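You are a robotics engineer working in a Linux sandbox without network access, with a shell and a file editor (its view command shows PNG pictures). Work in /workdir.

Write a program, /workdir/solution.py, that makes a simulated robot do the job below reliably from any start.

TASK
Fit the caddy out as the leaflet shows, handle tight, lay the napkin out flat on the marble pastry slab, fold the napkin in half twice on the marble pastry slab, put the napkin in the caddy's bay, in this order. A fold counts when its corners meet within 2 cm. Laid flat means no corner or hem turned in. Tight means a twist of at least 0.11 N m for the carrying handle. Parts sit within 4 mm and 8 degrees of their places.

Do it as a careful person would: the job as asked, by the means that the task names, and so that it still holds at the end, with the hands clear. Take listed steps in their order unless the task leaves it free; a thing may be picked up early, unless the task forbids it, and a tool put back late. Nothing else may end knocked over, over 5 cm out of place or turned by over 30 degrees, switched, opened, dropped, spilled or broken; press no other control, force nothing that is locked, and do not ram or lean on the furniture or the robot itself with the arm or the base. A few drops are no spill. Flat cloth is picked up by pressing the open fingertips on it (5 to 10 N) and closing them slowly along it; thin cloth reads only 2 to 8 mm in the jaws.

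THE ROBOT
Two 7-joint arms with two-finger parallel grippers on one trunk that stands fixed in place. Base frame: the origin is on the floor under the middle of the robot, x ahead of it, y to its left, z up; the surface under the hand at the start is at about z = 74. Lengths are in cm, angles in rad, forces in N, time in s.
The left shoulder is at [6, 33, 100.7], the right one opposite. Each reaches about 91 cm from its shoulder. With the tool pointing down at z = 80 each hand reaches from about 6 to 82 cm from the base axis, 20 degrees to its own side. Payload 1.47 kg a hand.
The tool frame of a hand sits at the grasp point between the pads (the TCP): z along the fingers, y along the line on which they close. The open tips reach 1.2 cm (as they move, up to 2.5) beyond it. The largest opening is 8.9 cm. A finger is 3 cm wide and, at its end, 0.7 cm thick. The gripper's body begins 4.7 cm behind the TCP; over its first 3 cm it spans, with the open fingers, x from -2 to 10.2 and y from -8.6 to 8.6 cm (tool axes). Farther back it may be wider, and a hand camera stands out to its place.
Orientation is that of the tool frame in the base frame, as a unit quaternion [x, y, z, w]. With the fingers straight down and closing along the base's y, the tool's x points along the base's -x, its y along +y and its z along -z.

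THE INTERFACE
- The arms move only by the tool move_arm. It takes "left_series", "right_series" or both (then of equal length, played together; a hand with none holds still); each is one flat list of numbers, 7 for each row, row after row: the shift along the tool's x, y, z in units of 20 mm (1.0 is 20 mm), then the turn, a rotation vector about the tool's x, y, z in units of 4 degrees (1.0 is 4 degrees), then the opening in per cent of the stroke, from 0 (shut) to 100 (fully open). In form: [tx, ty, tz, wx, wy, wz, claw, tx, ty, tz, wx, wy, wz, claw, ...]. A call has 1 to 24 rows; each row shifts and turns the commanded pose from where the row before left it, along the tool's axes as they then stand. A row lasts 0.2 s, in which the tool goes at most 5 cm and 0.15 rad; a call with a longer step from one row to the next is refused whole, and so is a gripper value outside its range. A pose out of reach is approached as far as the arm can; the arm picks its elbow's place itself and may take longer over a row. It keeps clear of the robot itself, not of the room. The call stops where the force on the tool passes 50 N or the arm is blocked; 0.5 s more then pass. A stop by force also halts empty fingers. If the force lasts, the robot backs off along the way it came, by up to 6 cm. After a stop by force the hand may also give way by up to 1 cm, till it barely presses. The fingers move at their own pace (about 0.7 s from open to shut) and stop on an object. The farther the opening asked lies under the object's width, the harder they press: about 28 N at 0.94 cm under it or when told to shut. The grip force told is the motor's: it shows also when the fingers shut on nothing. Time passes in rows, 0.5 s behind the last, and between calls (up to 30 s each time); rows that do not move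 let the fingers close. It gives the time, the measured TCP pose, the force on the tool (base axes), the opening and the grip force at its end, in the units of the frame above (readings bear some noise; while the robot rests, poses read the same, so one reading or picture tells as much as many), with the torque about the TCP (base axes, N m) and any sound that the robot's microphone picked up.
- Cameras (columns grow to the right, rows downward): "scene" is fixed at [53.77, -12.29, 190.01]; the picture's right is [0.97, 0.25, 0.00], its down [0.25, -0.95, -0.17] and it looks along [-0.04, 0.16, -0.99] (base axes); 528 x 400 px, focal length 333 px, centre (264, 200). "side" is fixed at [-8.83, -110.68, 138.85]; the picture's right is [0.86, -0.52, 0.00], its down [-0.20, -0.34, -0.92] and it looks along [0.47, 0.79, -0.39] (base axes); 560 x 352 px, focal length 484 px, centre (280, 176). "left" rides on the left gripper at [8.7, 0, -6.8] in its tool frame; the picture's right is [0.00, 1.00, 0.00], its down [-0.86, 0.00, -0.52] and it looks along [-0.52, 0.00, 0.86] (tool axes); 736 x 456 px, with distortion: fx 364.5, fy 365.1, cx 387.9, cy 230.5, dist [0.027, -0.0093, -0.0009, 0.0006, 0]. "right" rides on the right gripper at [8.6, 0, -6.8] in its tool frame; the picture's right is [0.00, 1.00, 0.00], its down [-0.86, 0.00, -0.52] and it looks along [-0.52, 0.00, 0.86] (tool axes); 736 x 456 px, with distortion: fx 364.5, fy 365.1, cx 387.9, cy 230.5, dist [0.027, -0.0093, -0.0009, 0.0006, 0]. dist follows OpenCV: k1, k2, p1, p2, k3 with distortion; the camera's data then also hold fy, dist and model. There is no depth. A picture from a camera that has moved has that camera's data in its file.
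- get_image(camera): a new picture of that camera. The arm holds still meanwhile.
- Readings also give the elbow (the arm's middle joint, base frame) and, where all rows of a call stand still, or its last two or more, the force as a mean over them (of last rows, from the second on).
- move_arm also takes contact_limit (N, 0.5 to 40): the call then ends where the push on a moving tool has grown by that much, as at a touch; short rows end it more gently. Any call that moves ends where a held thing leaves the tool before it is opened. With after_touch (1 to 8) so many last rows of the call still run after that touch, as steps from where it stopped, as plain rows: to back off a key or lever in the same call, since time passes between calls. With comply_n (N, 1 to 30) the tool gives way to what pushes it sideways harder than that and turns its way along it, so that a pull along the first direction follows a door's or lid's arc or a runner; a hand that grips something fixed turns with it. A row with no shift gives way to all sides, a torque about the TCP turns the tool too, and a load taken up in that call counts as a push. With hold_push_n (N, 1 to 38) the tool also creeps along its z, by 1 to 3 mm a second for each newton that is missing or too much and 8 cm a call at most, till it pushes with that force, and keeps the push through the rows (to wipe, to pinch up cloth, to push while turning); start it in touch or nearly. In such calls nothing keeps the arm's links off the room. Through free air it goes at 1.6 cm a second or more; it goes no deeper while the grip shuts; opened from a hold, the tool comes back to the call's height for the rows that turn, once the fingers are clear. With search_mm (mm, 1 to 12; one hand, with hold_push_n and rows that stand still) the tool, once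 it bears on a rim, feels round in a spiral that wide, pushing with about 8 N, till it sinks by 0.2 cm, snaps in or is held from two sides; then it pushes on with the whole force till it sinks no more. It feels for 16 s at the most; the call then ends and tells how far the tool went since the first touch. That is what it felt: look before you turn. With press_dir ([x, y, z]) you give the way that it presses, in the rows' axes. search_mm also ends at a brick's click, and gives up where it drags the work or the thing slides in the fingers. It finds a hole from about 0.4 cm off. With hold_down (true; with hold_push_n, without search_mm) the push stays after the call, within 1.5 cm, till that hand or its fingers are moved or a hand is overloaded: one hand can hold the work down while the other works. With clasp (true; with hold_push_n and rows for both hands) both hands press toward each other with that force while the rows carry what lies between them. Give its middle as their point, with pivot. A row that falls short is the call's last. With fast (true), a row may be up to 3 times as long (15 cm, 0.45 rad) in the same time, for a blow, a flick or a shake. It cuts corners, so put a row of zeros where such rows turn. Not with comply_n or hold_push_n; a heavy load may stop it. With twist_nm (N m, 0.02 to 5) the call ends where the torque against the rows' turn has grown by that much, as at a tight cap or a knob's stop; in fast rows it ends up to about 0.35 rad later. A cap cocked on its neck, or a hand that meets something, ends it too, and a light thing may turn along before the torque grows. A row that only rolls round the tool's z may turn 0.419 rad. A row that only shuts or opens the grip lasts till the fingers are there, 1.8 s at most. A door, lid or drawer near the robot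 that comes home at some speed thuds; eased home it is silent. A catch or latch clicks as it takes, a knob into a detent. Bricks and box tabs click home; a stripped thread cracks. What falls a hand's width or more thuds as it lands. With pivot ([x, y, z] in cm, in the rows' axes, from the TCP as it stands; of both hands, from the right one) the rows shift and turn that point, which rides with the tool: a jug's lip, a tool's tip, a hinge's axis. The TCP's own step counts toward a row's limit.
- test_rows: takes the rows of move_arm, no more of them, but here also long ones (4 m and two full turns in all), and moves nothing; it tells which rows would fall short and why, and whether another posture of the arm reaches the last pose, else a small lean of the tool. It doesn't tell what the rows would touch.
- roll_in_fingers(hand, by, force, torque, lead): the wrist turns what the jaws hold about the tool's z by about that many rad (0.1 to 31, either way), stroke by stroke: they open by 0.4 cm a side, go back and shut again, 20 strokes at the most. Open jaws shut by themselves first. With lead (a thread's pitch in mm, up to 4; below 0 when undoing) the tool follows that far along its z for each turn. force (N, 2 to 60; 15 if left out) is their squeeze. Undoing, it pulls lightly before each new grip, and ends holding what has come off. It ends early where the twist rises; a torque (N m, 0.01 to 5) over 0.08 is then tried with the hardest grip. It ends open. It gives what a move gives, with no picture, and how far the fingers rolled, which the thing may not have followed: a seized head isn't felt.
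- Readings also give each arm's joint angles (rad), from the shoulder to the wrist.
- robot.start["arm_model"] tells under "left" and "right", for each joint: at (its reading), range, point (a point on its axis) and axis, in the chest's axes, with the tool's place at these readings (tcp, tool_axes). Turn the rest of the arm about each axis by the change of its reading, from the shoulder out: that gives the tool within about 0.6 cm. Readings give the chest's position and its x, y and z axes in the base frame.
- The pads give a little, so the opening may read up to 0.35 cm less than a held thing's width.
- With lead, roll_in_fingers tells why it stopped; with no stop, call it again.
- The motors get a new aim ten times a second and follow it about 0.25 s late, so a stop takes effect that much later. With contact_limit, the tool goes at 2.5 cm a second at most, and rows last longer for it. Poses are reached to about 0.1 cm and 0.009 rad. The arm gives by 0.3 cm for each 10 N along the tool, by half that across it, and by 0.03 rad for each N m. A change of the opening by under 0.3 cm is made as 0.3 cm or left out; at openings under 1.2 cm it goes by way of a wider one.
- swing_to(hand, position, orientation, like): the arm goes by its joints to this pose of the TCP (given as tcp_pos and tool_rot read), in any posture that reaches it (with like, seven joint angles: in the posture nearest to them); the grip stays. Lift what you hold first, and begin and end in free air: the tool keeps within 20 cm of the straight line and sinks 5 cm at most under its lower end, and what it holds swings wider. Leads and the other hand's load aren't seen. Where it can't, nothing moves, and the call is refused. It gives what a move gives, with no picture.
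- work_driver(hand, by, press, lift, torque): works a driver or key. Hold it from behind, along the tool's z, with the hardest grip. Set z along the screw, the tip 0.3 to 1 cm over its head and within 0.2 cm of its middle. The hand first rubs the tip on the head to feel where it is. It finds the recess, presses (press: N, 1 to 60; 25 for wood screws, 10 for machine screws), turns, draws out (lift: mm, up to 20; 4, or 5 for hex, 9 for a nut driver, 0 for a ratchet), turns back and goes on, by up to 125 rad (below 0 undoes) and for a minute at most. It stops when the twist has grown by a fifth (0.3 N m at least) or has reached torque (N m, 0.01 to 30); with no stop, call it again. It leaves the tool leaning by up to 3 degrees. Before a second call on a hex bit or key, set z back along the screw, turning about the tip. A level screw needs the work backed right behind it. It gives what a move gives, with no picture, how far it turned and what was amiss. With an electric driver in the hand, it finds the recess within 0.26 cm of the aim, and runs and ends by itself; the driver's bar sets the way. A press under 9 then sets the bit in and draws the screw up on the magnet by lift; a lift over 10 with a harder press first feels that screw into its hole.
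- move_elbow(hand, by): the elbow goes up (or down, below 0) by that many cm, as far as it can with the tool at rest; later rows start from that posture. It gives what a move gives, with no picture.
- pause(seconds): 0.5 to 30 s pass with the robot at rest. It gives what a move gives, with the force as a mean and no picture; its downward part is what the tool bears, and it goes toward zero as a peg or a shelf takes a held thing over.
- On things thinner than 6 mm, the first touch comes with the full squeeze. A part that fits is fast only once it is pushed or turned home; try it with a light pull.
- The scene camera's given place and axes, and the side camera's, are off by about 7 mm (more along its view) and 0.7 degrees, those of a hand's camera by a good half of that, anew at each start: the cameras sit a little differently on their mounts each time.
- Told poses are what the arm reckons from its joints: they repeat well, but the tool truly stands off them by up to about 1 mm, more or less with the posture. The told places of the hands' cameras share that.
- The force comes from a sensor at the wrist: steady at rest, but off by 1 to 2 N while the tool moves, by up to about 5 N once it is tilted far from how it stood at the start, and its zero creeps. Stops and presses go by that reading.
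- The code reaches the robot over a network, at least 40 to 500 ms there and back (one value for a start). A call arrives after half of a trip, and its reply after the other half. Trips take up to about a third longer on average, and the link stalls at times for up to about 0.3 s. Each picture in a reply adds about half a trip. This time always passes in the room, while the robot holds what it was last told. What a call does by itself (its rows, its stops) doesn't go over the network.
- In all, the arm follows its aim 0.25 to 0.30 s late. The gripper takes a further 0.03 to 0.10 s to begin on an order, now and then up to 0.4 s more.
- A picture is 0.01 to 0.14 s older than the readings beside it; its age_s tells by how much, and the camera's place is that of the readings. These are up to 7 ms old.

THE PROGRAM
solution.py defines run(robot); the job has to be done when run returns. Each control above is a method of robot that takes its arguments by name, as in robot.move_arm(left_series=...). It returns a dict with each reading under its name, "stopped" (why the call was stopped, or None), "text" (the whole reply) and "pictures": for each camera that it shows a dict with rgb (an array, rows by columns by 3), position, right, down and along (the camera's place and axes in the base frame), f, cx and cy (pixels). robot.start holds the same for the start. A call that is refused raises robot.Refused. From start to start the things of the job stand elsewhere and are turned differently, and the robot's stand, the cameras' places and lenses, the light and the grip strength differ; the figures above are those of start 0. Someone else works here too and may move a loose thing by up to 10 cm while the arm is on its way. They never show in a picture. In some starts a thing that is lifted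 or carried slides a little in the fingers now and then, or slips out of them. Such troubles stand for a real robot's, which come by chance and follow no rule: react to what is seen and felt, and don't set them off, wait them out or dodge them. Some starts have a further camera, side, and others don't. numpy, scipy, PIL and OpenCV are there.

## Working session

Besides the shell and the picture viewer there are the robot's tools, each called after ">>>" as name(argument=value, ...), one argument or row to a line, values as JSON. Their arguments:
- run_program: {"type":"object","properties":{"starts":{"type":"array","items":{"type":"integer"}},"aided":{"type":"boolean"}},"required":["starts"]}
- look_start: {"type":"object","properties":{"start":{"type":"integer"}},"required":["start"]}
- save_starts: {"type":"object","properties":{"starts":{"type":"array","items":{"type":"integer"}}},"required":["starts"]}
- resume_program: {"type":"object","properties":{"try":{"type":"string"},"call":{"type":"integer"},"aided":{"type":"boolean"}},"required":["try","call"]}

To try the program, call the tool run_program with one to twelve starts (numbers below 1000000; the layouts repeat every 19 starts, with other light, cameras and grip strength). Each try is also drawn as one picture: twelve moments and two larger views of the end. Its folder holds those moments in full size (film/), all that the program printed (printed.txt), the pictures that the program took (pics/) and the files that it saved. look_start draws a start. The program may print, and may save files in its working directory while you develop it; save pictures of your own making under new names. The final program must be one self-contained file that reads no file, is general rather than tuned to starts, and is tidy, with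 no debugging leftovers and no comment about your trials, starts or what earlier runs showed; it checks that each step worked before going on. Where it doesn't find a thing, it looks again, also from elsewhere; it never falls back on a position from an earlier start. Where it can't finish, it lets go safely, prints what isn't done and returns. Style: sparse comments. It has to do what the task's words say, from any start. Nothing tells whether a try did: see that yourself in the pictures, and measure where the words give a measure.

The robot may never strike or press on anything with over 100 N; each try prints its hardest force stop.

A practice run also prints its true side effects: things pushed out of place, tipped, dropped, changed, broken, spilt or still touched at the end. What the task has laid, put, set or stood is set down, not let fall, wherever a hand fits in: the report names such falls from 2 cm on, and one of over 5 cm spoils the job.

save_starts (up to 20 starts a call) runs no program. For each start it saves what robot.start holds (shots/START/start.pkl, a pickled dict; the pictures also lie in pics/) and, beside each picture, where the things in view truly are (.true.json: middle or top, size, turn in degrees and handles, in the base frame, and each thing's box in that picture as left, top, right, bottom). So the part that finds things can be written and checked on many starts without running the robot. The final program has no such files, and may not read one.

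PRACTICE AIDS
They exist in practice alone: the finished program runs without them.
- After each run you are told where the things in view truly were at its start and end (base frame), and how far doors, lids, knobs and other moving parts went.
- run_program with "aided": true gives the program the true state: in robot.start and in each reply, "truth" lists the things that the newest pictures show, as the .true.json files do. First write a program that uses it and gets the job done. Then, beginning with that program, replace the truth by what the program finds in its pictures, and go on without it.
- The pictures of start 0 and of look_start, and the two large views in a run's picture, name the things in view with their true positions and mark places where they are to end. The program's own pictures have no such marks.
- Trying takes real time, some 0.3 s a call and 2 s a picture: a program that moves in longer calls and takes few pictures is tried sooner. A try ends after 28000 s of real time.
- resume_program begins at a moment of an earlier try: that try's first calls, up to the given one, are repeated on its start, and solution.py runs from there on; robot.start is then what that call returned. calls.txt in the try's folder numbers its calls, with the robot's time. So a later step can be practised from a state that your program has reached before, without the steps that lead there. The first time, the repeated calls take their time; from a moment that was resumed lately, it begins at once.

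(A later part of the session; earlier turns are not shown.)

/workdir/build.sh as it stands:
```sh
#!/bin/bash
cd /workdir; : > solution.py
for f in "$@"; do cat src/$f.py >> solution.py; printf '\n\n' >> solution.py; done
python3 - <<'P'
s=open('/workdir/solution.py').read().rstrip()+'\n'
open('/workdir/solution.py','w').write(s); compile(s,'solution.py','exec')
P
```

View /tmp/a.png

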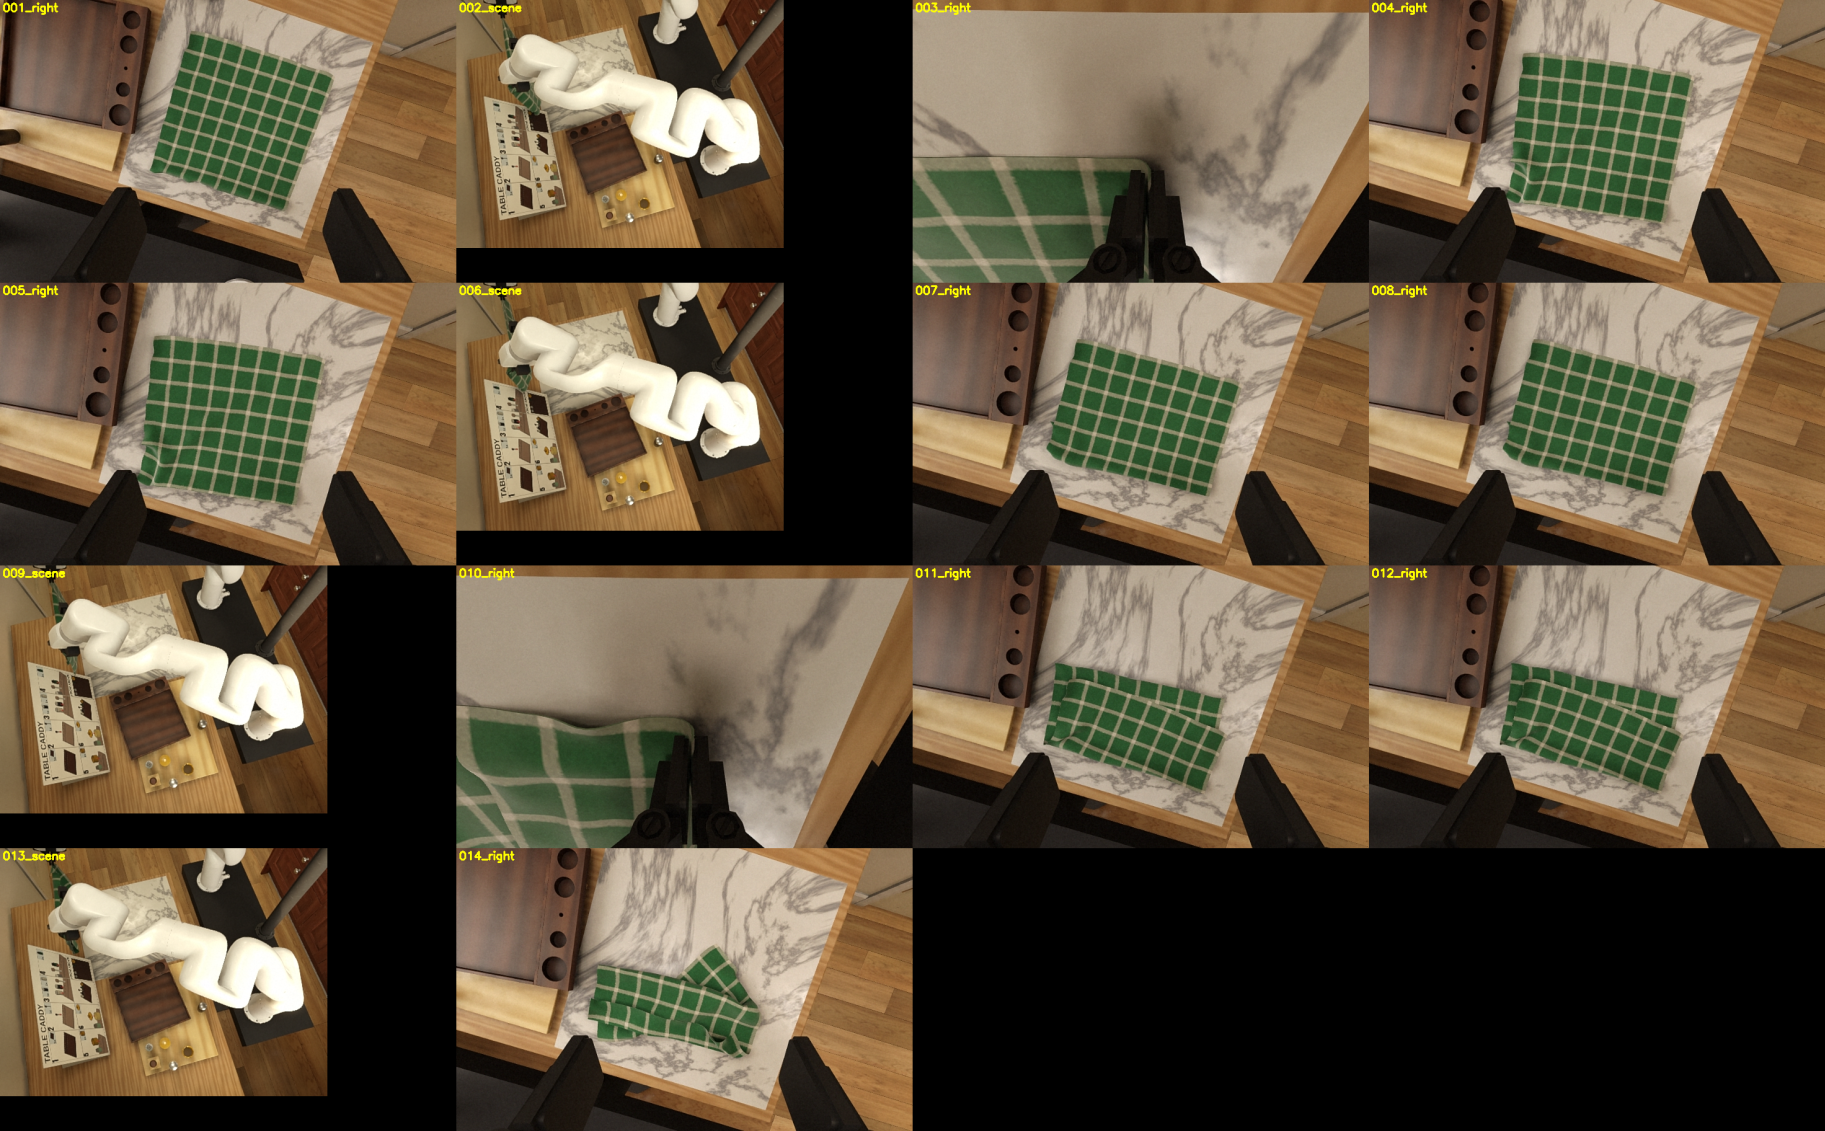

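```bash
cd /workdir && wc -l src/*.py && cat src/cloth_do.py
```

```text
   439 src/cloth_do.py
   192 src/cloth_see.py
   432 src/core.py
    31 src/dbg.py
    30 src/dbgc.py
    19 src/e1.py
    32 src/exp1.py
    28 src/exp10.py
    16 src/exp2.py
    13 src/exp3.py
    47 src/exp4.py
     9 src/exp5.py
    21 src/exp6.py
    19 src/exp7.py
    34 src/exp8.py
    18 src/exp9.py
   354 src/old_cloth_do.py
   379 src/parts_do.py
   236 src/parts_see.py
    13 src/res.py
   182 src/room.py
   165 src/survey.py
    54 src/xl.py
   162 src/xlib.py
  2925 total
# ---------------------------------------------------------------- handling the napkin

PINCH, LOOSE = 45.0, 25.0
INSET, HEM_DEPTH, FRONT = 2.2, 0.4, 2.0
RIDGE_LEANS = np.linspace(-0.36, 0.36, 7)
CRUMPLED, FLAT, HALVED, QUARTERED, STOWED = range(5)


class Hold:
    """A way to take the napkin by an edge, with one hand or with two that stand `span` apart.

    Its frame lies between the shut fingertips, with x outward over the edge. The cloth is then drawn along x
    (sense 1) or against it (sense -1, which turns it over). With a tilt the outer finger scoops the edge up.
    """

    def __init__(self, kind, edge, out, depth, span=0.0, sense=1, tilt=0.0, opening=PINCH, layers=1):
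        self.kind, self.frame = kind, Rect(edge - depth * out, bearing(out))
        self.points = np.array([(0, span / 2), (0, -span / 2)] if span else [(0, 0)], float)
        self.depth, self.sense, self.tilt, self.opening = depth, sense, tilt, opening
        self.thinnest = 0.06 if layers == 1 else 0.28

    def spreading(self, outline, needs):
        """Notes the outline that the lay should give, and the pairs of places that the next step will need."""
        self.outline = np.multiply(outline, (self.sense, 1.0))
        self.needs = [np.multiply(pairs, (self.sense, 1.0)) for pairs in needs]
        self.hang = abs(self.outline[:, 0]).max()
        return self


def sheet(aside=0.0):
    return Rect((FRONT - SIDE / 2, aside), 0, (SIDE, SIDE)).corners()


def by_tip(place, out, depth, sense):
    end = FRONT - SIDE * math.sqrt(2)
    return Hold("tip", place, out, depth, sense=sense).spreading(
        [(FRONT, 0), (end + 15, 12), (end, 0), (end + 15, -12)],
        [[[(end + 3, 0), (end + 13, 10 * side)] for side in (-1, 1)]])


def by_hem(hem, depth, sense):
    whole, span = hem.length > SIDE - 3.5, min(hem.length, SIDE) - 2 * INSET
    hold = Hold("hem" if whole else "part", hem.ends.mean(0), -hem.inward, depth, span, sense)
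    if whole:
        a, b, c, d = Rect((FRONT - SIDE / 2, 0), 0, [SIDE - 2 * INSET] * 2).corners()
        return hold.spreading(sheet(), [[(a, b), (c, d)], [(b, c), (d, a)]])
    side = 1 if hem.corner[1] > hem.corner[0] else -1
    near = side * (span / 2 + INSET)
    return hold.spreading(sheet(near - side * SIDE / 2), [[[(FRONT - INSET, near), (FRONT - SIDE + INSET, near)]]])


def edges_of(shape):
    corners = shape.corners()
    return [Hem(start, end) for start, end in zip(corners, np.roll(corners, -1, 0))]


def ways_to_spread(cloth, depth):
    """Holds that may open the napkin further, each with its worth."""
    hems = [(20 + 5 * sum(hem.corner) if hem.length > SIDE - 3.5 else 0.55 * hem.length - 1 + 3 * sum(hem.corner), hem)
            for hem in cloth.hems if hem.length > 13]
    if cloth.area > 0.85 * SIDE ** 2:
        for hem in edges_of(cloth.shape):
            gaps = np.linalg.norm(cloth.outline[:, None] - np.linspace(*hem.ends, 7), axis=-1).min(0)
            hems.append((31 - 3 * (gaps[0] + gaps[-1]) - 2 * gaps[1:-1].max(), hem))
    for sense in (1, -1):
        for worth, hem in hems:
            yield worth, by_hem(hem, HEM_DEPTH + depth / 3, sense)
        for likeness, place, out in cloth.tips():
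            yield 5 * likeness + 0.3 * (norm(place - cloth.centre) - 20), by_tip(place, out, 2.0 + depth, sense)


class Napkin:
    """Lays the napkin out, folds it twice and stows it; a look after each move tells how far it has come.

    A path is a list of (frame of the hold, height of the fingertips, key); the hands' leans are chosen at whole keys.
    """

    def __init__(self, rig, room, slab, caddy):
        self.rig, self.room, self.slab, self.caddy = rig, room, slab, caddy
        self.table = Rect(slab.centre + (4, 4), slab.angle, slab.size + 8)
        self.bay = Rect(caddy.world(BAY_CENTRE), caddy.angle, BAY)
        self.centre, self.spine = slab.centre + (10, 0), None
        self.stage, self.idle, self.widest = CRUMPLED, 0, 0.0
        self.chance, self.eases = np.random.default_rng(0), {}

    def floor(self, xy):
        return self.rig.table + (CADDY_TOP - BAY_DEPTH) * (self.caddy.margin(xy) > 0)

    def look(self):
        rig, slab = self.rig, self.slab
        height = 52 if self.stage < HALVED else 40
        for spot in (self.centre, slab.centre, self.bay.centre, slab.centre + (20, 0), slab.centre + (20, 30)):
            hand, other = HANDS[::1 if spot[1] > 8 else -1]
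            self.room.park(other)
            views, aim, cloth = [], spot, None
            while len(views) < 3 and (cloth is None or len(cloth.cut)):
                out = ray(rig.outward(hand, aim))
                views.append(self.room.view(hand, aim + 4 * out, height, -4 * out))
                try:
                    cloth = Cloth(views, spot, self.floor(spot) + (0.2, 0.5, 0.8, 0.8)[self.stage], slab)
                except Failed:
                    break
                spot = self.centre = cloth.centre
                aim = (spot + cloth.cut.mean(0)) / 2 if len(cloth.cut) else spot
            if hand == "left":
                self.room.park(hand)
            if cloth:
                return cloth
        raise Failed("the napkin was not found")

    # -------- planning

    def grips(self, hold, hands, frame, z):
        """Fingertips, heading and wrist angle of each hand when the hold stands at `frame`."""
        grips = {}
        for hand, (point, side) in hands.items():
            before, tips = hold.frame.world(point), at(frame.world(point), z)
            start, spin = hold.frame.angle + side, wrap(frame.angle - hold.frame.angle)
            outward = self.rig.outward(hand, before)
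            wrist = wrap(start - outward) + spin - wrap(self.rig.outward(hand, tips) - outward)
            grips[hand] = tips, start + spin, wrist
        return grips

    def posture(self, hold, hands, frame, z):
        """The room left and the hands' axes. On the table the fingers lean only along the edge."""
        taking, height = frame is hold.frame, z - self.floor(frame.centre)

        def leans(hand, tips, heading):
            ways = np.outer(RIDGE_LEANS, ray(heading)) - taking * hold.tilt * ray(frame.angle)
            if not taking:
                most = 0.2 + 0.07 * min(height, 15)
                ways = np.concatenate([ways, np.outer(np.linspace(0.1, most, 6), ray(self.rig.outward(hand, tips)))])
            return np.stack([np.linalg.norm(ways, axis=1), np.arctan2(ways[:, 1], ways[:, 0])], 1)

        front = finger_shape(hold.opening / 100 * STROKE * (1 + bool(hold.tilt)) if taking else 1.5)
        return self.room.postures(self.grips(hold, hands, frame, z), leans, front, 5.0 if height < 5 else 0.5)

    def shares(self, hold):
        """The ways to share out a hold among the hands as (room left, hands), best first."""
        ways = [dict(zip(hands, zip(hold.points, sides))) for hands in itertools.permutations(HANDS, len(hold.points))
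                for sides in itertools.product((np.pi / 2, -np.pi / 2), repeat=len(hands))]
        ways = [(self.posture(hold, hands, hold.frame, self.floor(hold.frame.centre))[0], hands) for hands in ways]
        return sorted(ways, key=lambda way: -way[0])

    def ease(self, first, second):
        """How well the hands can take hold at two places."""
        key = frozenset(map(tuple, np.round([first, second])))
        if key not in self.eases:
            hold = Hold("", (first + second) / 2, across(unit(first - second)), 0, norm(first - second))
            self.eases[key] = self.shares(hold)[0][0] - 2.5 * unit(first - second)[0] ** 2
        return self.eases[key]

    def lays(self, hold):
        """Paths that hang the napkin up and draw it out on the slab, each with its merit."""
        area, least, ample = (self.slab, 1.3, 1.0) if hold.kind == "hem" else (self.table, 0.0, 3.5)
        middle, back = hold.outline.mean(0), np.array([-hold.sense, 0])
        rim = np.concatenate(np.linspace(hold.outline, np.roll(hold.outline, 1, 0), 4, False))
        passed = np.concatenate([rim, rim + 2.5 * back])
        places = self.slab.centre + lattice(*[np.arange(-14.5, 14.6, 1.0)] * 2)
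        for angle in self.slab.angle + np.radians(np.arange(0, 360, 90 if hold.kind == "hem" else 15)):
            turned, spin = Rect((0, 0), angle), abs(wrap(angle - hold.frame.angle))
            if spin > 1.9:
                continue
            centres = places - turned.world(middle)
            swept = at(centres[:, None] + turned.world(passed), self.rig.table)
            room = np.min([area.margin(centres[:, None] + turned.world(hold.outline)).min(1) - least,
                           self.table.margin(centres[:, None] + turned.world(hold.points + (hold.hang + 5) * back)).min(1) - 2,
                           self.room.distance(swept).min(1) - 0.1, -self.caddy.margin(swept).max(1) - 1.5], 0)
            merit = (np.sqrt(np.clip(room, 0, ample)) - 0.2 * spin
                     - 0.1 * np.linalg.norm(places - self.rig.shoulder["left"][:2], axis=1))
            merit[room < 0] = -np.inf
            for _ in range(10 if hold.kind == "hem" else 4):
                best = np.argmax(merit)
                if merit[best] > -np.inf:
                    goal = Rect(centres[best], angle)
                    ease = max(min(self.ease(*goal.world(pair)) for pair in pairs) for pairs in hold.needs)
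                    yield 6 + merit[best] + max(ease, -5), self.drawn_out(hold, goal)
                merit[np.linalg.norm(places - places[best], axis=1) < 0.9 + 0.6 * ample] = -np.inf

    def drawn_out(self, hold, goal):
        run, top, source = hold.hang + 5, hold.hang + 2, self.floor(hold.frame.centre)
        over = source > self.rig.table
        spin = wrap(goal.angle - hold.frame.angle)
        shift = goal.world((-hold.sense * run, 0)) - hold.frame.centre
        path = [(Rect(hold.frame.centre + ramp(t, 0.4 * over, 1) * shift, hold.frame.angle + ramp(t, 0.33, 1) * spin),
                 source + (self.rig.table + top + 4 * over - source) * ramp(t, 0, 0.6 - 0.2 * over), t)
                for t in np.linspace(0, 1, 11)[1:]]
        slope = np.array([(0, 3.2), (3, 4.2), (hold.hang - 4, hold.hang - 3), (run, top)]).T
        return path + [(Rect(goal.world((-hold.sense * left, 0)), goal.angle), self.rig.table + np.interp(left, *slope),
                        2 - left / run) for left in np.linspace(run, 0, math.ceil(run / 3) + 1)[1:]]

    def arc(self, hold, run):
        """The path that carries an edge over and lays it on the opposite one."""
        path = []
        for t in np.linspace(0, 1, 13)[1:]:
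            height = 12.5 * (0.7 * (1 - abs(2 * t - 1)) + 0.3 * abs(math.sin(np.pi * t)) ** 0.7)
            height = height if t <= 0.5 else 2.5 + 0.8 * height
            path.append((Rect(hold.frame.world((-t * run, 0)), hold.frame.angle), self.rig.table + height, 2 * t))
        return path

    def into_bay(self, hold):
        """Paths that let the hanging packet trail over the caddy's side wall and down into the bay."""
        source, floor = self.floor(hold.frame.centre), self.floor(self.bay.centre)
        lift = [(Rect(hold.frame.world((-back, 0)), hold.frame.angle), source + height, key)
                for back, height, key in ((2, 7, 1), (7, 14, 1.4), (12, 17, 1.7))]
        for angle, cruise in itertools.product(self.bay.angle + np.array([0, np.pi]), (23, 33)):
            start, spin = lift[-1][0].centre, wrap(angle - hold.frame.angle)
            end = self.bay.centre - 16 * ray(angle)
            flight = [(Rect(start + t * (end - start), hold.frame.angle + t * spin), self.rig.table + cruise, 2 + t)
                      for t in np.linspace(0, 1, 9)]
            lowest = np.array([at(frame.world([(0, -8), (0, 0), (0, 8)]), z - 16) for frame, z, _ in flight])
            descent = [(Rect(self.bay.centre + ahead * ray(angle), angle), floor + height, key) for ahead, height, key in
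                       ((-16, 18, 4), (-13, 16.2, 4.3), (-8, 14.5, 4.6), (-3, 12, 5), (2, 8, 5.5), (6.5, 2.5, 6))]
            if self.room.distance(lowest).min() > 2.0:
                yield -0.1 * (cruise - 23) - 0.3 * abs(spin), lift + flight + descent

    def route(self, hold, hands, path, least):
        """The room left on a path, and the hands' poses along it from the pinch on."""
        path = [(hold.frame, self.floor(hold.frame.centre), 0)] + path
        postures = []
        for frame, z, _ in [point for point in path if abs(point[2] - round(point[2])) < 1e-6][::-1]:
            postures.insert(0, self.posture(hold, hands, frame, z))
            if postures[0][0] <= least:
                return least, None
        stations, score = [{} for _ in path], min(posture[0] for posture in postures)
        for hand in hands:
            swings = np.array([split(posture[1][hand])[0] for posture in postures])
            for station, (frame, z, key) in zip(stations, path):
                tips, heading, _ = self.grips(hold, hands, frame, z)[hand]
                axes = turn([np.interp(key, range(len(swings)), column) for column in swings.T]) @ tool(heading)
                station[hand] = tips - TIP * axes[:, 2], axes
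            positions, axes = (np.array(column) for column in zip(*[station[hand] for station in stations]))
            score = min(score, self.room.margins(hand, positions, axes, finger_shape(0)).min() + 0.5)
        return score, stations

    def leaving(self, station, way, ahead, up, grip):
        return {hand: (*self.rig.in_reach(hand, position + at(ahead * way, up), axes), grip)
                for hand, (position, axes, *_) in station.items()}

    def doable(self, stations, way):
        rig = self.rig
        order = sorted(HANDS[::-1], key=lambda hand: hand in stations[0])
        before = [{hand: rig.in_reach(hand, stations[0][hand][0] + 9 * UP, stations[0][hand][1])
                   if hand in stations[0] else rig.parked(hand)} for hand in order]
        after = [self.leaving(stations[-1], way, 3, 4, None), {"left": rig.parked("left")}]
        return rig.possible(before + stations + after)

    def choose(self, options, paths, test=True):
        """The best of the (worth, hold) options that can be done, as (merit, hold, path, stations)."""
        best = (-np.inf,)
        for worth, hold in sorted(options, key=lambda option: -option[0]):
            shares = self.shares(hold) if worth + 3 * AMPLE + 2 > best[0] else [(0, None)]
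            for merit, path in sorted(paths(hold) if shares[0][0] > 0 else [], key=lambda option: -option[0]):
                for bound, hands in shares:
                    least = max((best[0] + 0.1 - worth - merit) / 2, 0)
                    score, stations = self.route(hold, hands, path, least) if bound > least else (least, None)
                    if score > least and (not test or self.doable(stations, hold.sense * ray(path[-1][0].angle))):
                        best = worth + merit + 2 * score, hold, path, stations
        return best

    # -------- moving

    def hover(self, station, opening):
        for hand in sorted(HANDS[::-1], key=lambda hand: hand in station):
            if hand in station:
                self.room.reach(hand, (station[hand][0] + 3 * UP, station[hand][1]), opening)
            else:
                self.room.park(hand)

    def pinch(self, hold, station):
        """Presses the open fingertips on the cloth and closes them slowly."""
        rig = self.rig
        self.hover(station, hold.opening)
        rig.move([{hand: (position + 0.4 * UP, axes) for hand, (position, axes) in station.items()}],
                 step=1.0, contact_limit=4)
        for grips in ([hold.opening] * 4, [*np.linspace(hold.opening, 0, 7), 0, 0]):
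            with suppress(Slipped):
                rig.play({hand: [[0] * 6 + [grip] for grip in grips] for hand in station}, hold_push_n=7)

    def scoop(self, hold, station):
        """Pins the cloth with the inner finger while the outer one sweeps the edge up against it."""
        rig, floor = self.rig, self.floor(hold.frame.centre)

        def pose(hand, grip, height):
            position, axes = station[hand]
            width = max(grip / 100 * STROKE, 0.3)
            out = axes[:, 1] * np.sign(axes[:2, 1] @ ray(hold.frame.angle))
            heel = tip_length(width) * axes[2, 2] + (width / 2 + 0.7) * out[2] - FINGER * abs(axes[2, 0])
            return at(position + (TIP - tip_length(width)) * axes[:, 2] + width / 2 * out, floor + height - heel), axes

        self.hover({hand: pose(hand, hold.opening, 0) for hand in station}, hold.opening)
        sink, forces = 0.27 if hold.tilt < 0.3 else 0.1, []
        for height in (0.4, -sink):
            rig.move([{hand: pose(hand, hold.opening, height) for hand in station} | {"rows": 2}])
            rig.call("pause", seconds=0.5)
            forces.append({hand: rig.force(hand)[2] for hand in station})
        grips, rows = [*np.linspace(hold.opening, 0, 11)[1:], 0, 0], {}
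        for hand, (_, axes) in station.items():
            height = np.clip(0.03 * (forces[1][hand] - forces[0][hand]) - sink, -0.21, 0.21) - sink
            positions = [pose(hand, hold.opening, -sink)[0]] + [pose(hand, grip, height)[0] for grip in grips]
            rows[hand] = [[*(shift @ axes / 2), 0, 0, 0, grip] for shift, grip in zip(np.diff(positions, axis=0), grips)]
        with suppress(Slipped):
            rig.play(rows)
        log(rig, 'scoop', [forces[1][h] - forces[0][h] for h in station], [rig.force(h)[2] - forces[0][h] for h in station])

    def holding(self, hold, hands):
        log(self.rig, 'widths', [self.rig.width(h) for h in hands])
        return all(self.rig.width(hand) > hold.thinnest for hand in hands)

    def glide(self, stations, step):
        """Moves on through the stations, also after a slip."""
        try:
            self.rig.move(stations, step)
        except Slipped:
            gaps = [sum(norm(pose[0] - self.rig.pose(hand)[0]) for hand, pose in station.items()) for station in stations]
            self.glide(stations[int(np.argmin(gaps)):], step)

    def let_go(self, way):
        """Opens the fingers a little above the surface and draws them off, so that the edge falls flat."""
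        rig = self.rig
        station = {hand: rig.pose(hand) for hand in HANDS if rig.grip[hand] < 5}
        station = {hand: (at(position, max(position[2], self.floor(position) + TIP + 2)), axes)
                   for hand, (position, axes) in station.items()}
        if station:
            self.glide([station], 2)
            with suppress(Slipped):
                rig.move([{hand: (None, None, LOOSE) for hand in station} | {"rows": 3}])
            rig.move([self.leaving(station, way, 3, 4, LOOSE)], step=2)

    def put_down(self):
        """Lowers what is still held until the fingers bear, and lets go."""
        rig = self.rig
        for hand in HANDS:
            position = rig.pose(hand)[0]
            if rig.grip[hand] < 5 and rig.width(hand) > 0.06:
                with suppress(Halted):
                    rig.go(hand, (at(position, self.floor(position) + TIP + 3),), step=0.5, contact_limit=4)
        self.let_go(np.zeros(2))

    def carry(self, hold, path, stations):
        (self.scoop if hold.tilt else self.pinch)(hold, stations[0])
        hands, way, step = list(stations[0]), ray(hold.frame.angle), 3.0 if hold.tilt else 4.5
        trial = 3 + (hold.kind == "stow")
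        if self.holding(hold, hands):
            self.glide(stations[1:trial], step)
            if self.holding(hold, hands):
                hung = next(i for i, (_, _, key) in enumerate(path, 2) if key > (3.99 if hold.kind == "stow" else 0.99))
                self.glide(stations[trial:hung], step)
                if hold.sense > 0 or not hold.tilt:
                    self.rig.call("pause", seconds=1.0)
                self.glide(stations[hung:], 2.0 if hold.kind == "stow" else step)
                self.holding(hold, hands)
                way = hold.sense * ray(path[-1][0].angle)
                self.centre = path[-1][0].centre - {"fold": 6, "stow": 6, "tip": 20}.get(hold.kind, 14) * way
                self.spine = way if hold.kind == "stow" else -way
            else:
                self.glide([{hand: (position + 2.5 * UP, axes) for hand, (position, axes) in station.items()}
                            for station in stations[trial - 2::-1]], step)
        self.let_go(way)

    def attempt(self, options, paths):
        """Does the best of the options; tells whether there was one."""
        t = time.process_time()
        plan = self.choose(options, paths)[1:]
        log_plan(self, plan, options, t)
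        if plan:
            try:
                self.carry(*plan)
            except Halted as halt:
                log(self.rig, 'HALT', halt)
                self.put_down()
        return bool(plan)

    # -------- the steps

    def spread(self, cloth):
        packet = cloth.area < 0.6 * SIDE ** 2 and max(cloth.flaws) < 2.5
        stuck = packet or self.idle % 4 == 3 and cloth.area < 0.85 * SIDE ** 2
        options = [(worth + min(self.idle, 4) * self.chance.normal(), hold)
                   for worth, hold in ways_to_spread(cloth, self.idle % 3 * 0.8) if not stuck or hold.kind == "tip"]
        if not self.attempt(options, self.lays):
            outs = [ray(angle) for angle in np.arange(0, 2 * np.pi, 0.7)]
            self.attempt([(0, by_tip(cloth.outline[np.argmax(cloth.outline @ out)], out, 3.0, 1)) for out in outs], self.lays)

    def fold(self, cloth):
        options = []
        for edge in edges_of(cloth.shape):
            hold = Hold("fold", edge.ends.mean(0), -edge.inward, 2.4, edge.length - 5.4, -1, 0.03, 35)
            options.append((3 * edge.inward @ -ray(self.slab.angle), hold))
        return self.attempt(options, lambda hold: [(0, self.arc(hold, self.length(cloth, hold) - 4.7))])

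    @staticmethod
    def length(cloth, hold):
        return cloth.shape.size[np.argmax(abs(cloth.shape.axes @ ray(hold.frame.angle)))]

    def fold_again(self, cloth):
        options = []
        for edge in sorted(edges_of(cloth.shape), key=lambda edge: edge.length)[:2]:
            prospect = self.choose([(0, self.by_spine(cloth.shape.centre, -edge.inward))], self.into_bay, False)[0]
            place = edge.ends.mean(0) + 0.8 * (0, 1, -1)[self.idle % 3] * edge.way
            options.append((max(prospect, -10), Hold("fold", place, -edge.inward, 3.3, 0, -1, 0.03, layers=2)))
        return self.attempt(options, lambda hold: [(0, self.arc(hold, self.length(cloth, hold) - 7.6))])

    @staticmethod
    def by_spine(middle, out):
        return Hold("stow", middle, out, 1.6, tilt=0.55, opening=38, layers=2)

    def stow(self, cloth):
        edge = min(edges_of(cloth.shape), key=lambda edge: edge.inward @ self.spine)
        return self.attempt([(0, self.by_spine(edge.ends.mean(0), -edge.inward))], self.into_bay)

    def shows(self, stage, cloth):
        """Whether the napkin lies as it should at a stage."""
        place, margin = (self.bay, -0.3) if stage == STOWED else (self.slab, 0.3)
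        if len(cloth.cut) or place.margin(cloth.outline).min() < margin:
            return False
        if stage == FLAT:
            return cloth.sides.min() > SIDE - 1.6 and max(cloth.flaws) < 1.3
        size = (SIDE / 2, SIDE if stage == HALVED else SIDE / 2)
        return abs(np.sort(cloth.shape.size) - size).max() < 1.2 and max(cloth.flaws) < 1.5

    def do(self):
        for _ in range(MOVES):
            cloth = self.look()
            stage = next((stage for stage in (self.stage + 1, self.stage, FLAT) if stage and self.shows(stage, cloth)), CRUMPLED)
            gained = stage != self.stage or cloth.area > self.widest + 30
            self.widest = cloth.area if stage != self.stage else max(self.widest, cloth.area)
            self.stage, self.idle = stage, 0 if gained else self.idle + 1
            log(self.rig, 'STAGE', stage, self.idle)
            if stage == STOWED:
                return
            step = (None, self.fold, self.fold_again, self.stow)[stage]
            if not (step and self.idle < 4 and step(cloth)):
                self.stage = CRUMPLED
                self.spread(cloth)
        raise Failed("the napkin is not " + ("laid flat", "folded", "folded a second time", "in the bay")[self.stage])


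MOVES = 16
```

```bash
cd /workdir && cat src/xl.py src/e1.py && cat x.sh c.sh
```

```text
def snap(rig, tag, cams=('right',)):
    for c in cams: rig.picture(c)
    n = TRUTH['napkin']; q = np.array(n['own_corners'])
    log(rig, tag, NPIC[0], [rig.width(h) for h in HANDS], 'top', n['top_z'], 'sides', np.round([norm(a[:2] - b[:2]) for a, b in zip(q, np.roll(q, -1, 0))], 1), 'diag', np.round([norm(q[0, :2] - q[2, :2]), norm(q[1, :2] - q[3, :2])], 1), 'z', np.round(q[:, 2] - 74, 1))
    return q
def begin(robot):
    rig, room, slab, fitter = setup(robot)
    nap = Napkin(rig, room, slab, fitter.caddy); nap.centre = slab.centre
    return rig, nap
def run(robot):
    try: main(*begin(robot))
    except Exception: print(traceback.format_exc(), file=LOG, flush=True)
def grip(rig, hand, xy, close, z=None):
    heading = bearing(close) + np.pi / 2
    if abs(wrap(heading - rig.outward(hand, xy))) > np.pi / 2: heading += np.pi
    r = tool(heading); return at(xy, rig.table if z is None else z) - TIP * r[:, 2], r
def peek(nap, xy, tag, hand='right'):
    out = ray(nap.rig.outward(hand, xy))
    pose = nap.rig.in_reach(hand, at(xy - 3 * out, 74 + 12), tool(bearing(out), 0.1))
    nap.room.reach(hand, pose, 100)
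    nap.rig.call('pause', seconds=0.5); return snap(nap.rig, tag, (hand,))
def nip(nap, xy, close, lift=5, wait=4, o=45, way=(0, 0), hand='right'):
    rig = nap.rig; st = {hand: grip(rig, hand, xy, close)}
    nap.pinch(Hold('', xy, close, 0, opening=o), st); w = rig.width(hand)
    nap.glide([{hand: (st[hand][0] + lift * UP, st[hand][1])}], 3); rig.call('pause', seconds=wait)
    log(rig, 'nip', w, rig.width(hand))
    nap.glide([{hand: (st[hand][0] + 2 * UP, st[hand][1])}], 3); nap.let_go(np.array(way, float))
def iron(nap, xy, close, o=80, force=5, hand='right'):
    rig = nap.rig; st = {hand: grip(rig, hand, xy, close)}
    nap.hover(st, 3)
    rig.move([{hand: (st[hand][0] - 0.1 * UP, st[hand][1])}], step=1.0, contact_limit=4)
    for grips in ([3] * 3, [*np.linspace(3, o, 14), o, o, o]):
        with suppress(Slipped): rig.play({hand: [[0] * 6 + [g] for g in grips]}, hold_push_n=force)
    log(rig, 'iron', rig.force(hand), rig.pose(hand)[0])
    rig.go(hand, (st[hand][0] + 5 * UP, None))
def stroke(nap, xy, out, o=95, force=5, tilt=0.01, hand='right', shots=False):
    rig = nap.rig; p, r = grip(rig, hand, xy, out); r = turn(tilt * at(across(out), 0) * -1) @ r; p = at(xy, rig.table) - TIP * r[:, 2]
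    nap.hover({hand: (p + UP, r)}, 0)
    rig.move([{hand: (p - 0.1 * UP, r)}], step=1.0, contact_limit=3)
    grips = np.linspace(0, o, 17); w = grips / 100 * STROKE; sign = np.sign(r[:2, 1] @ out)
    rows = [[0, sign * (b - a) / 4, (tip_length(a) - tip_length(b)) / 2, 0, 0, 0, g] for a, b, g in zip(w, w[1:], grips[1:])]
    with suppress(Slipped): rig.play({hand: [[0] * 7] * 2}, hold_push_n=force)
    for part in ([rows[:5], rows[5:9], rows[9:]] if shots else [rows]):
        with suppress(Slipped): rig.play({hand: part}, hold_push_n=force)
        log(rig, 'stroke', rig.force(hand), rig.state[hand + '_wrist_torque'], (r[:, 1] * sign)[2])
        if shots: snap(rig, 'mid', (hand,))
    rig.go(hand, (rig.pose(hand)[0] + 5 * UP, None))
def square(rig, angle):
    q = snap(rig, 'square')[:, :2]
    e = q - np.roll(q, 1, 0); a = np.angle(((e @ [1, 1j]) ** 4).sum()) / 4
    a += np.pi / 2 * round(wrap(angle - a) / (np.pi / 2)); f = Rect(q.mean(0), a); f.size = 2 * abs(f.local(q)).mean(0); return f
def overview(nap, tag):
    nap.room.park('left'); out = ray(nap.rig.outward('right', nap.centre))
    nap.room.view('right', nap.centre + 4 * out, 45, -4 * out); NPIC[0] -= 1; return snap(nap.rig, tag)
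def main(rig, nap):
    for depth, o, mode in ((3.4, 54, 'press'), (3.4, 54, 'drop'), (1.6, 45, 'press'), (1.6, 45, 'drop')):
        f = square(rig, np.pi); edge = f.world((f.size[0] / 2, 0))
        hold = Hold('hem', edge, ray(f.angle), depth, 28.6, 1, 0.0, o)
        path = nap.drawn_out(Hold.spreading(hold, sheet(), []), Rect(nap.slab.centre + (-16.5 + depth + 1, 0), np.pi))
        hands = nap.shares(hold)[0][1]; score, st = nap.route(hold, hands, path, -9)
        nap.pinch(hold, st[0]); nap.holding(hold, st[0]); nap.glide(st[1:11], 4.5); rig.call('pause', seconds=1.0); nap.holding(hold, st[0])
        snap(rig, 'hang', ('side',) if 'side' in rig.robot.start['pictures'] else ('scene',))
        nap.glide(st[11:], 4.5); way = ray(np.pi)
        if mode == 'drop': nap.let_go(way)
        else:
            low = {h: (at(p + at(2 * way, 0), rig.table + TIP + 0.1), r) for h, (p, r) in st[-1].items()}
            nap.glide([low], 1.5); snap(rig, 'down', ('right',))
            grips = np.linspace(0, 70, 11); w = grips / 100 * STROKE
            rows = {h: [[0, np.sign(r[:2, 1] @ way) * (b - a) / 4, (tip_length(a) - tip_length(b)) / 2, 0, 0, 0, g] for a, b, g in zip(w, w[1:], grips[1:])] for h, (p, r) in low.items()}
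            with suppress(Slipped): rig.play({h: [[0] * 7] * 2 for h in low}, hold_push_n=5)
            with suppress(Slipped): rig.play(rows, hold_push_n=5)
            rig.move([{h: (rig.pose(h)[0] + 5 * UP, None) for h in low}])
        overview(nap, f'{depth} {mode}')
./build.sh core survey room parts_see parts_do cloth_see cloth_do dbg dbgc res xl ${1:-e1}
./build.sh core survey room parts_see parts_do cloth_see cloth_do dbg dbgc exp7
```

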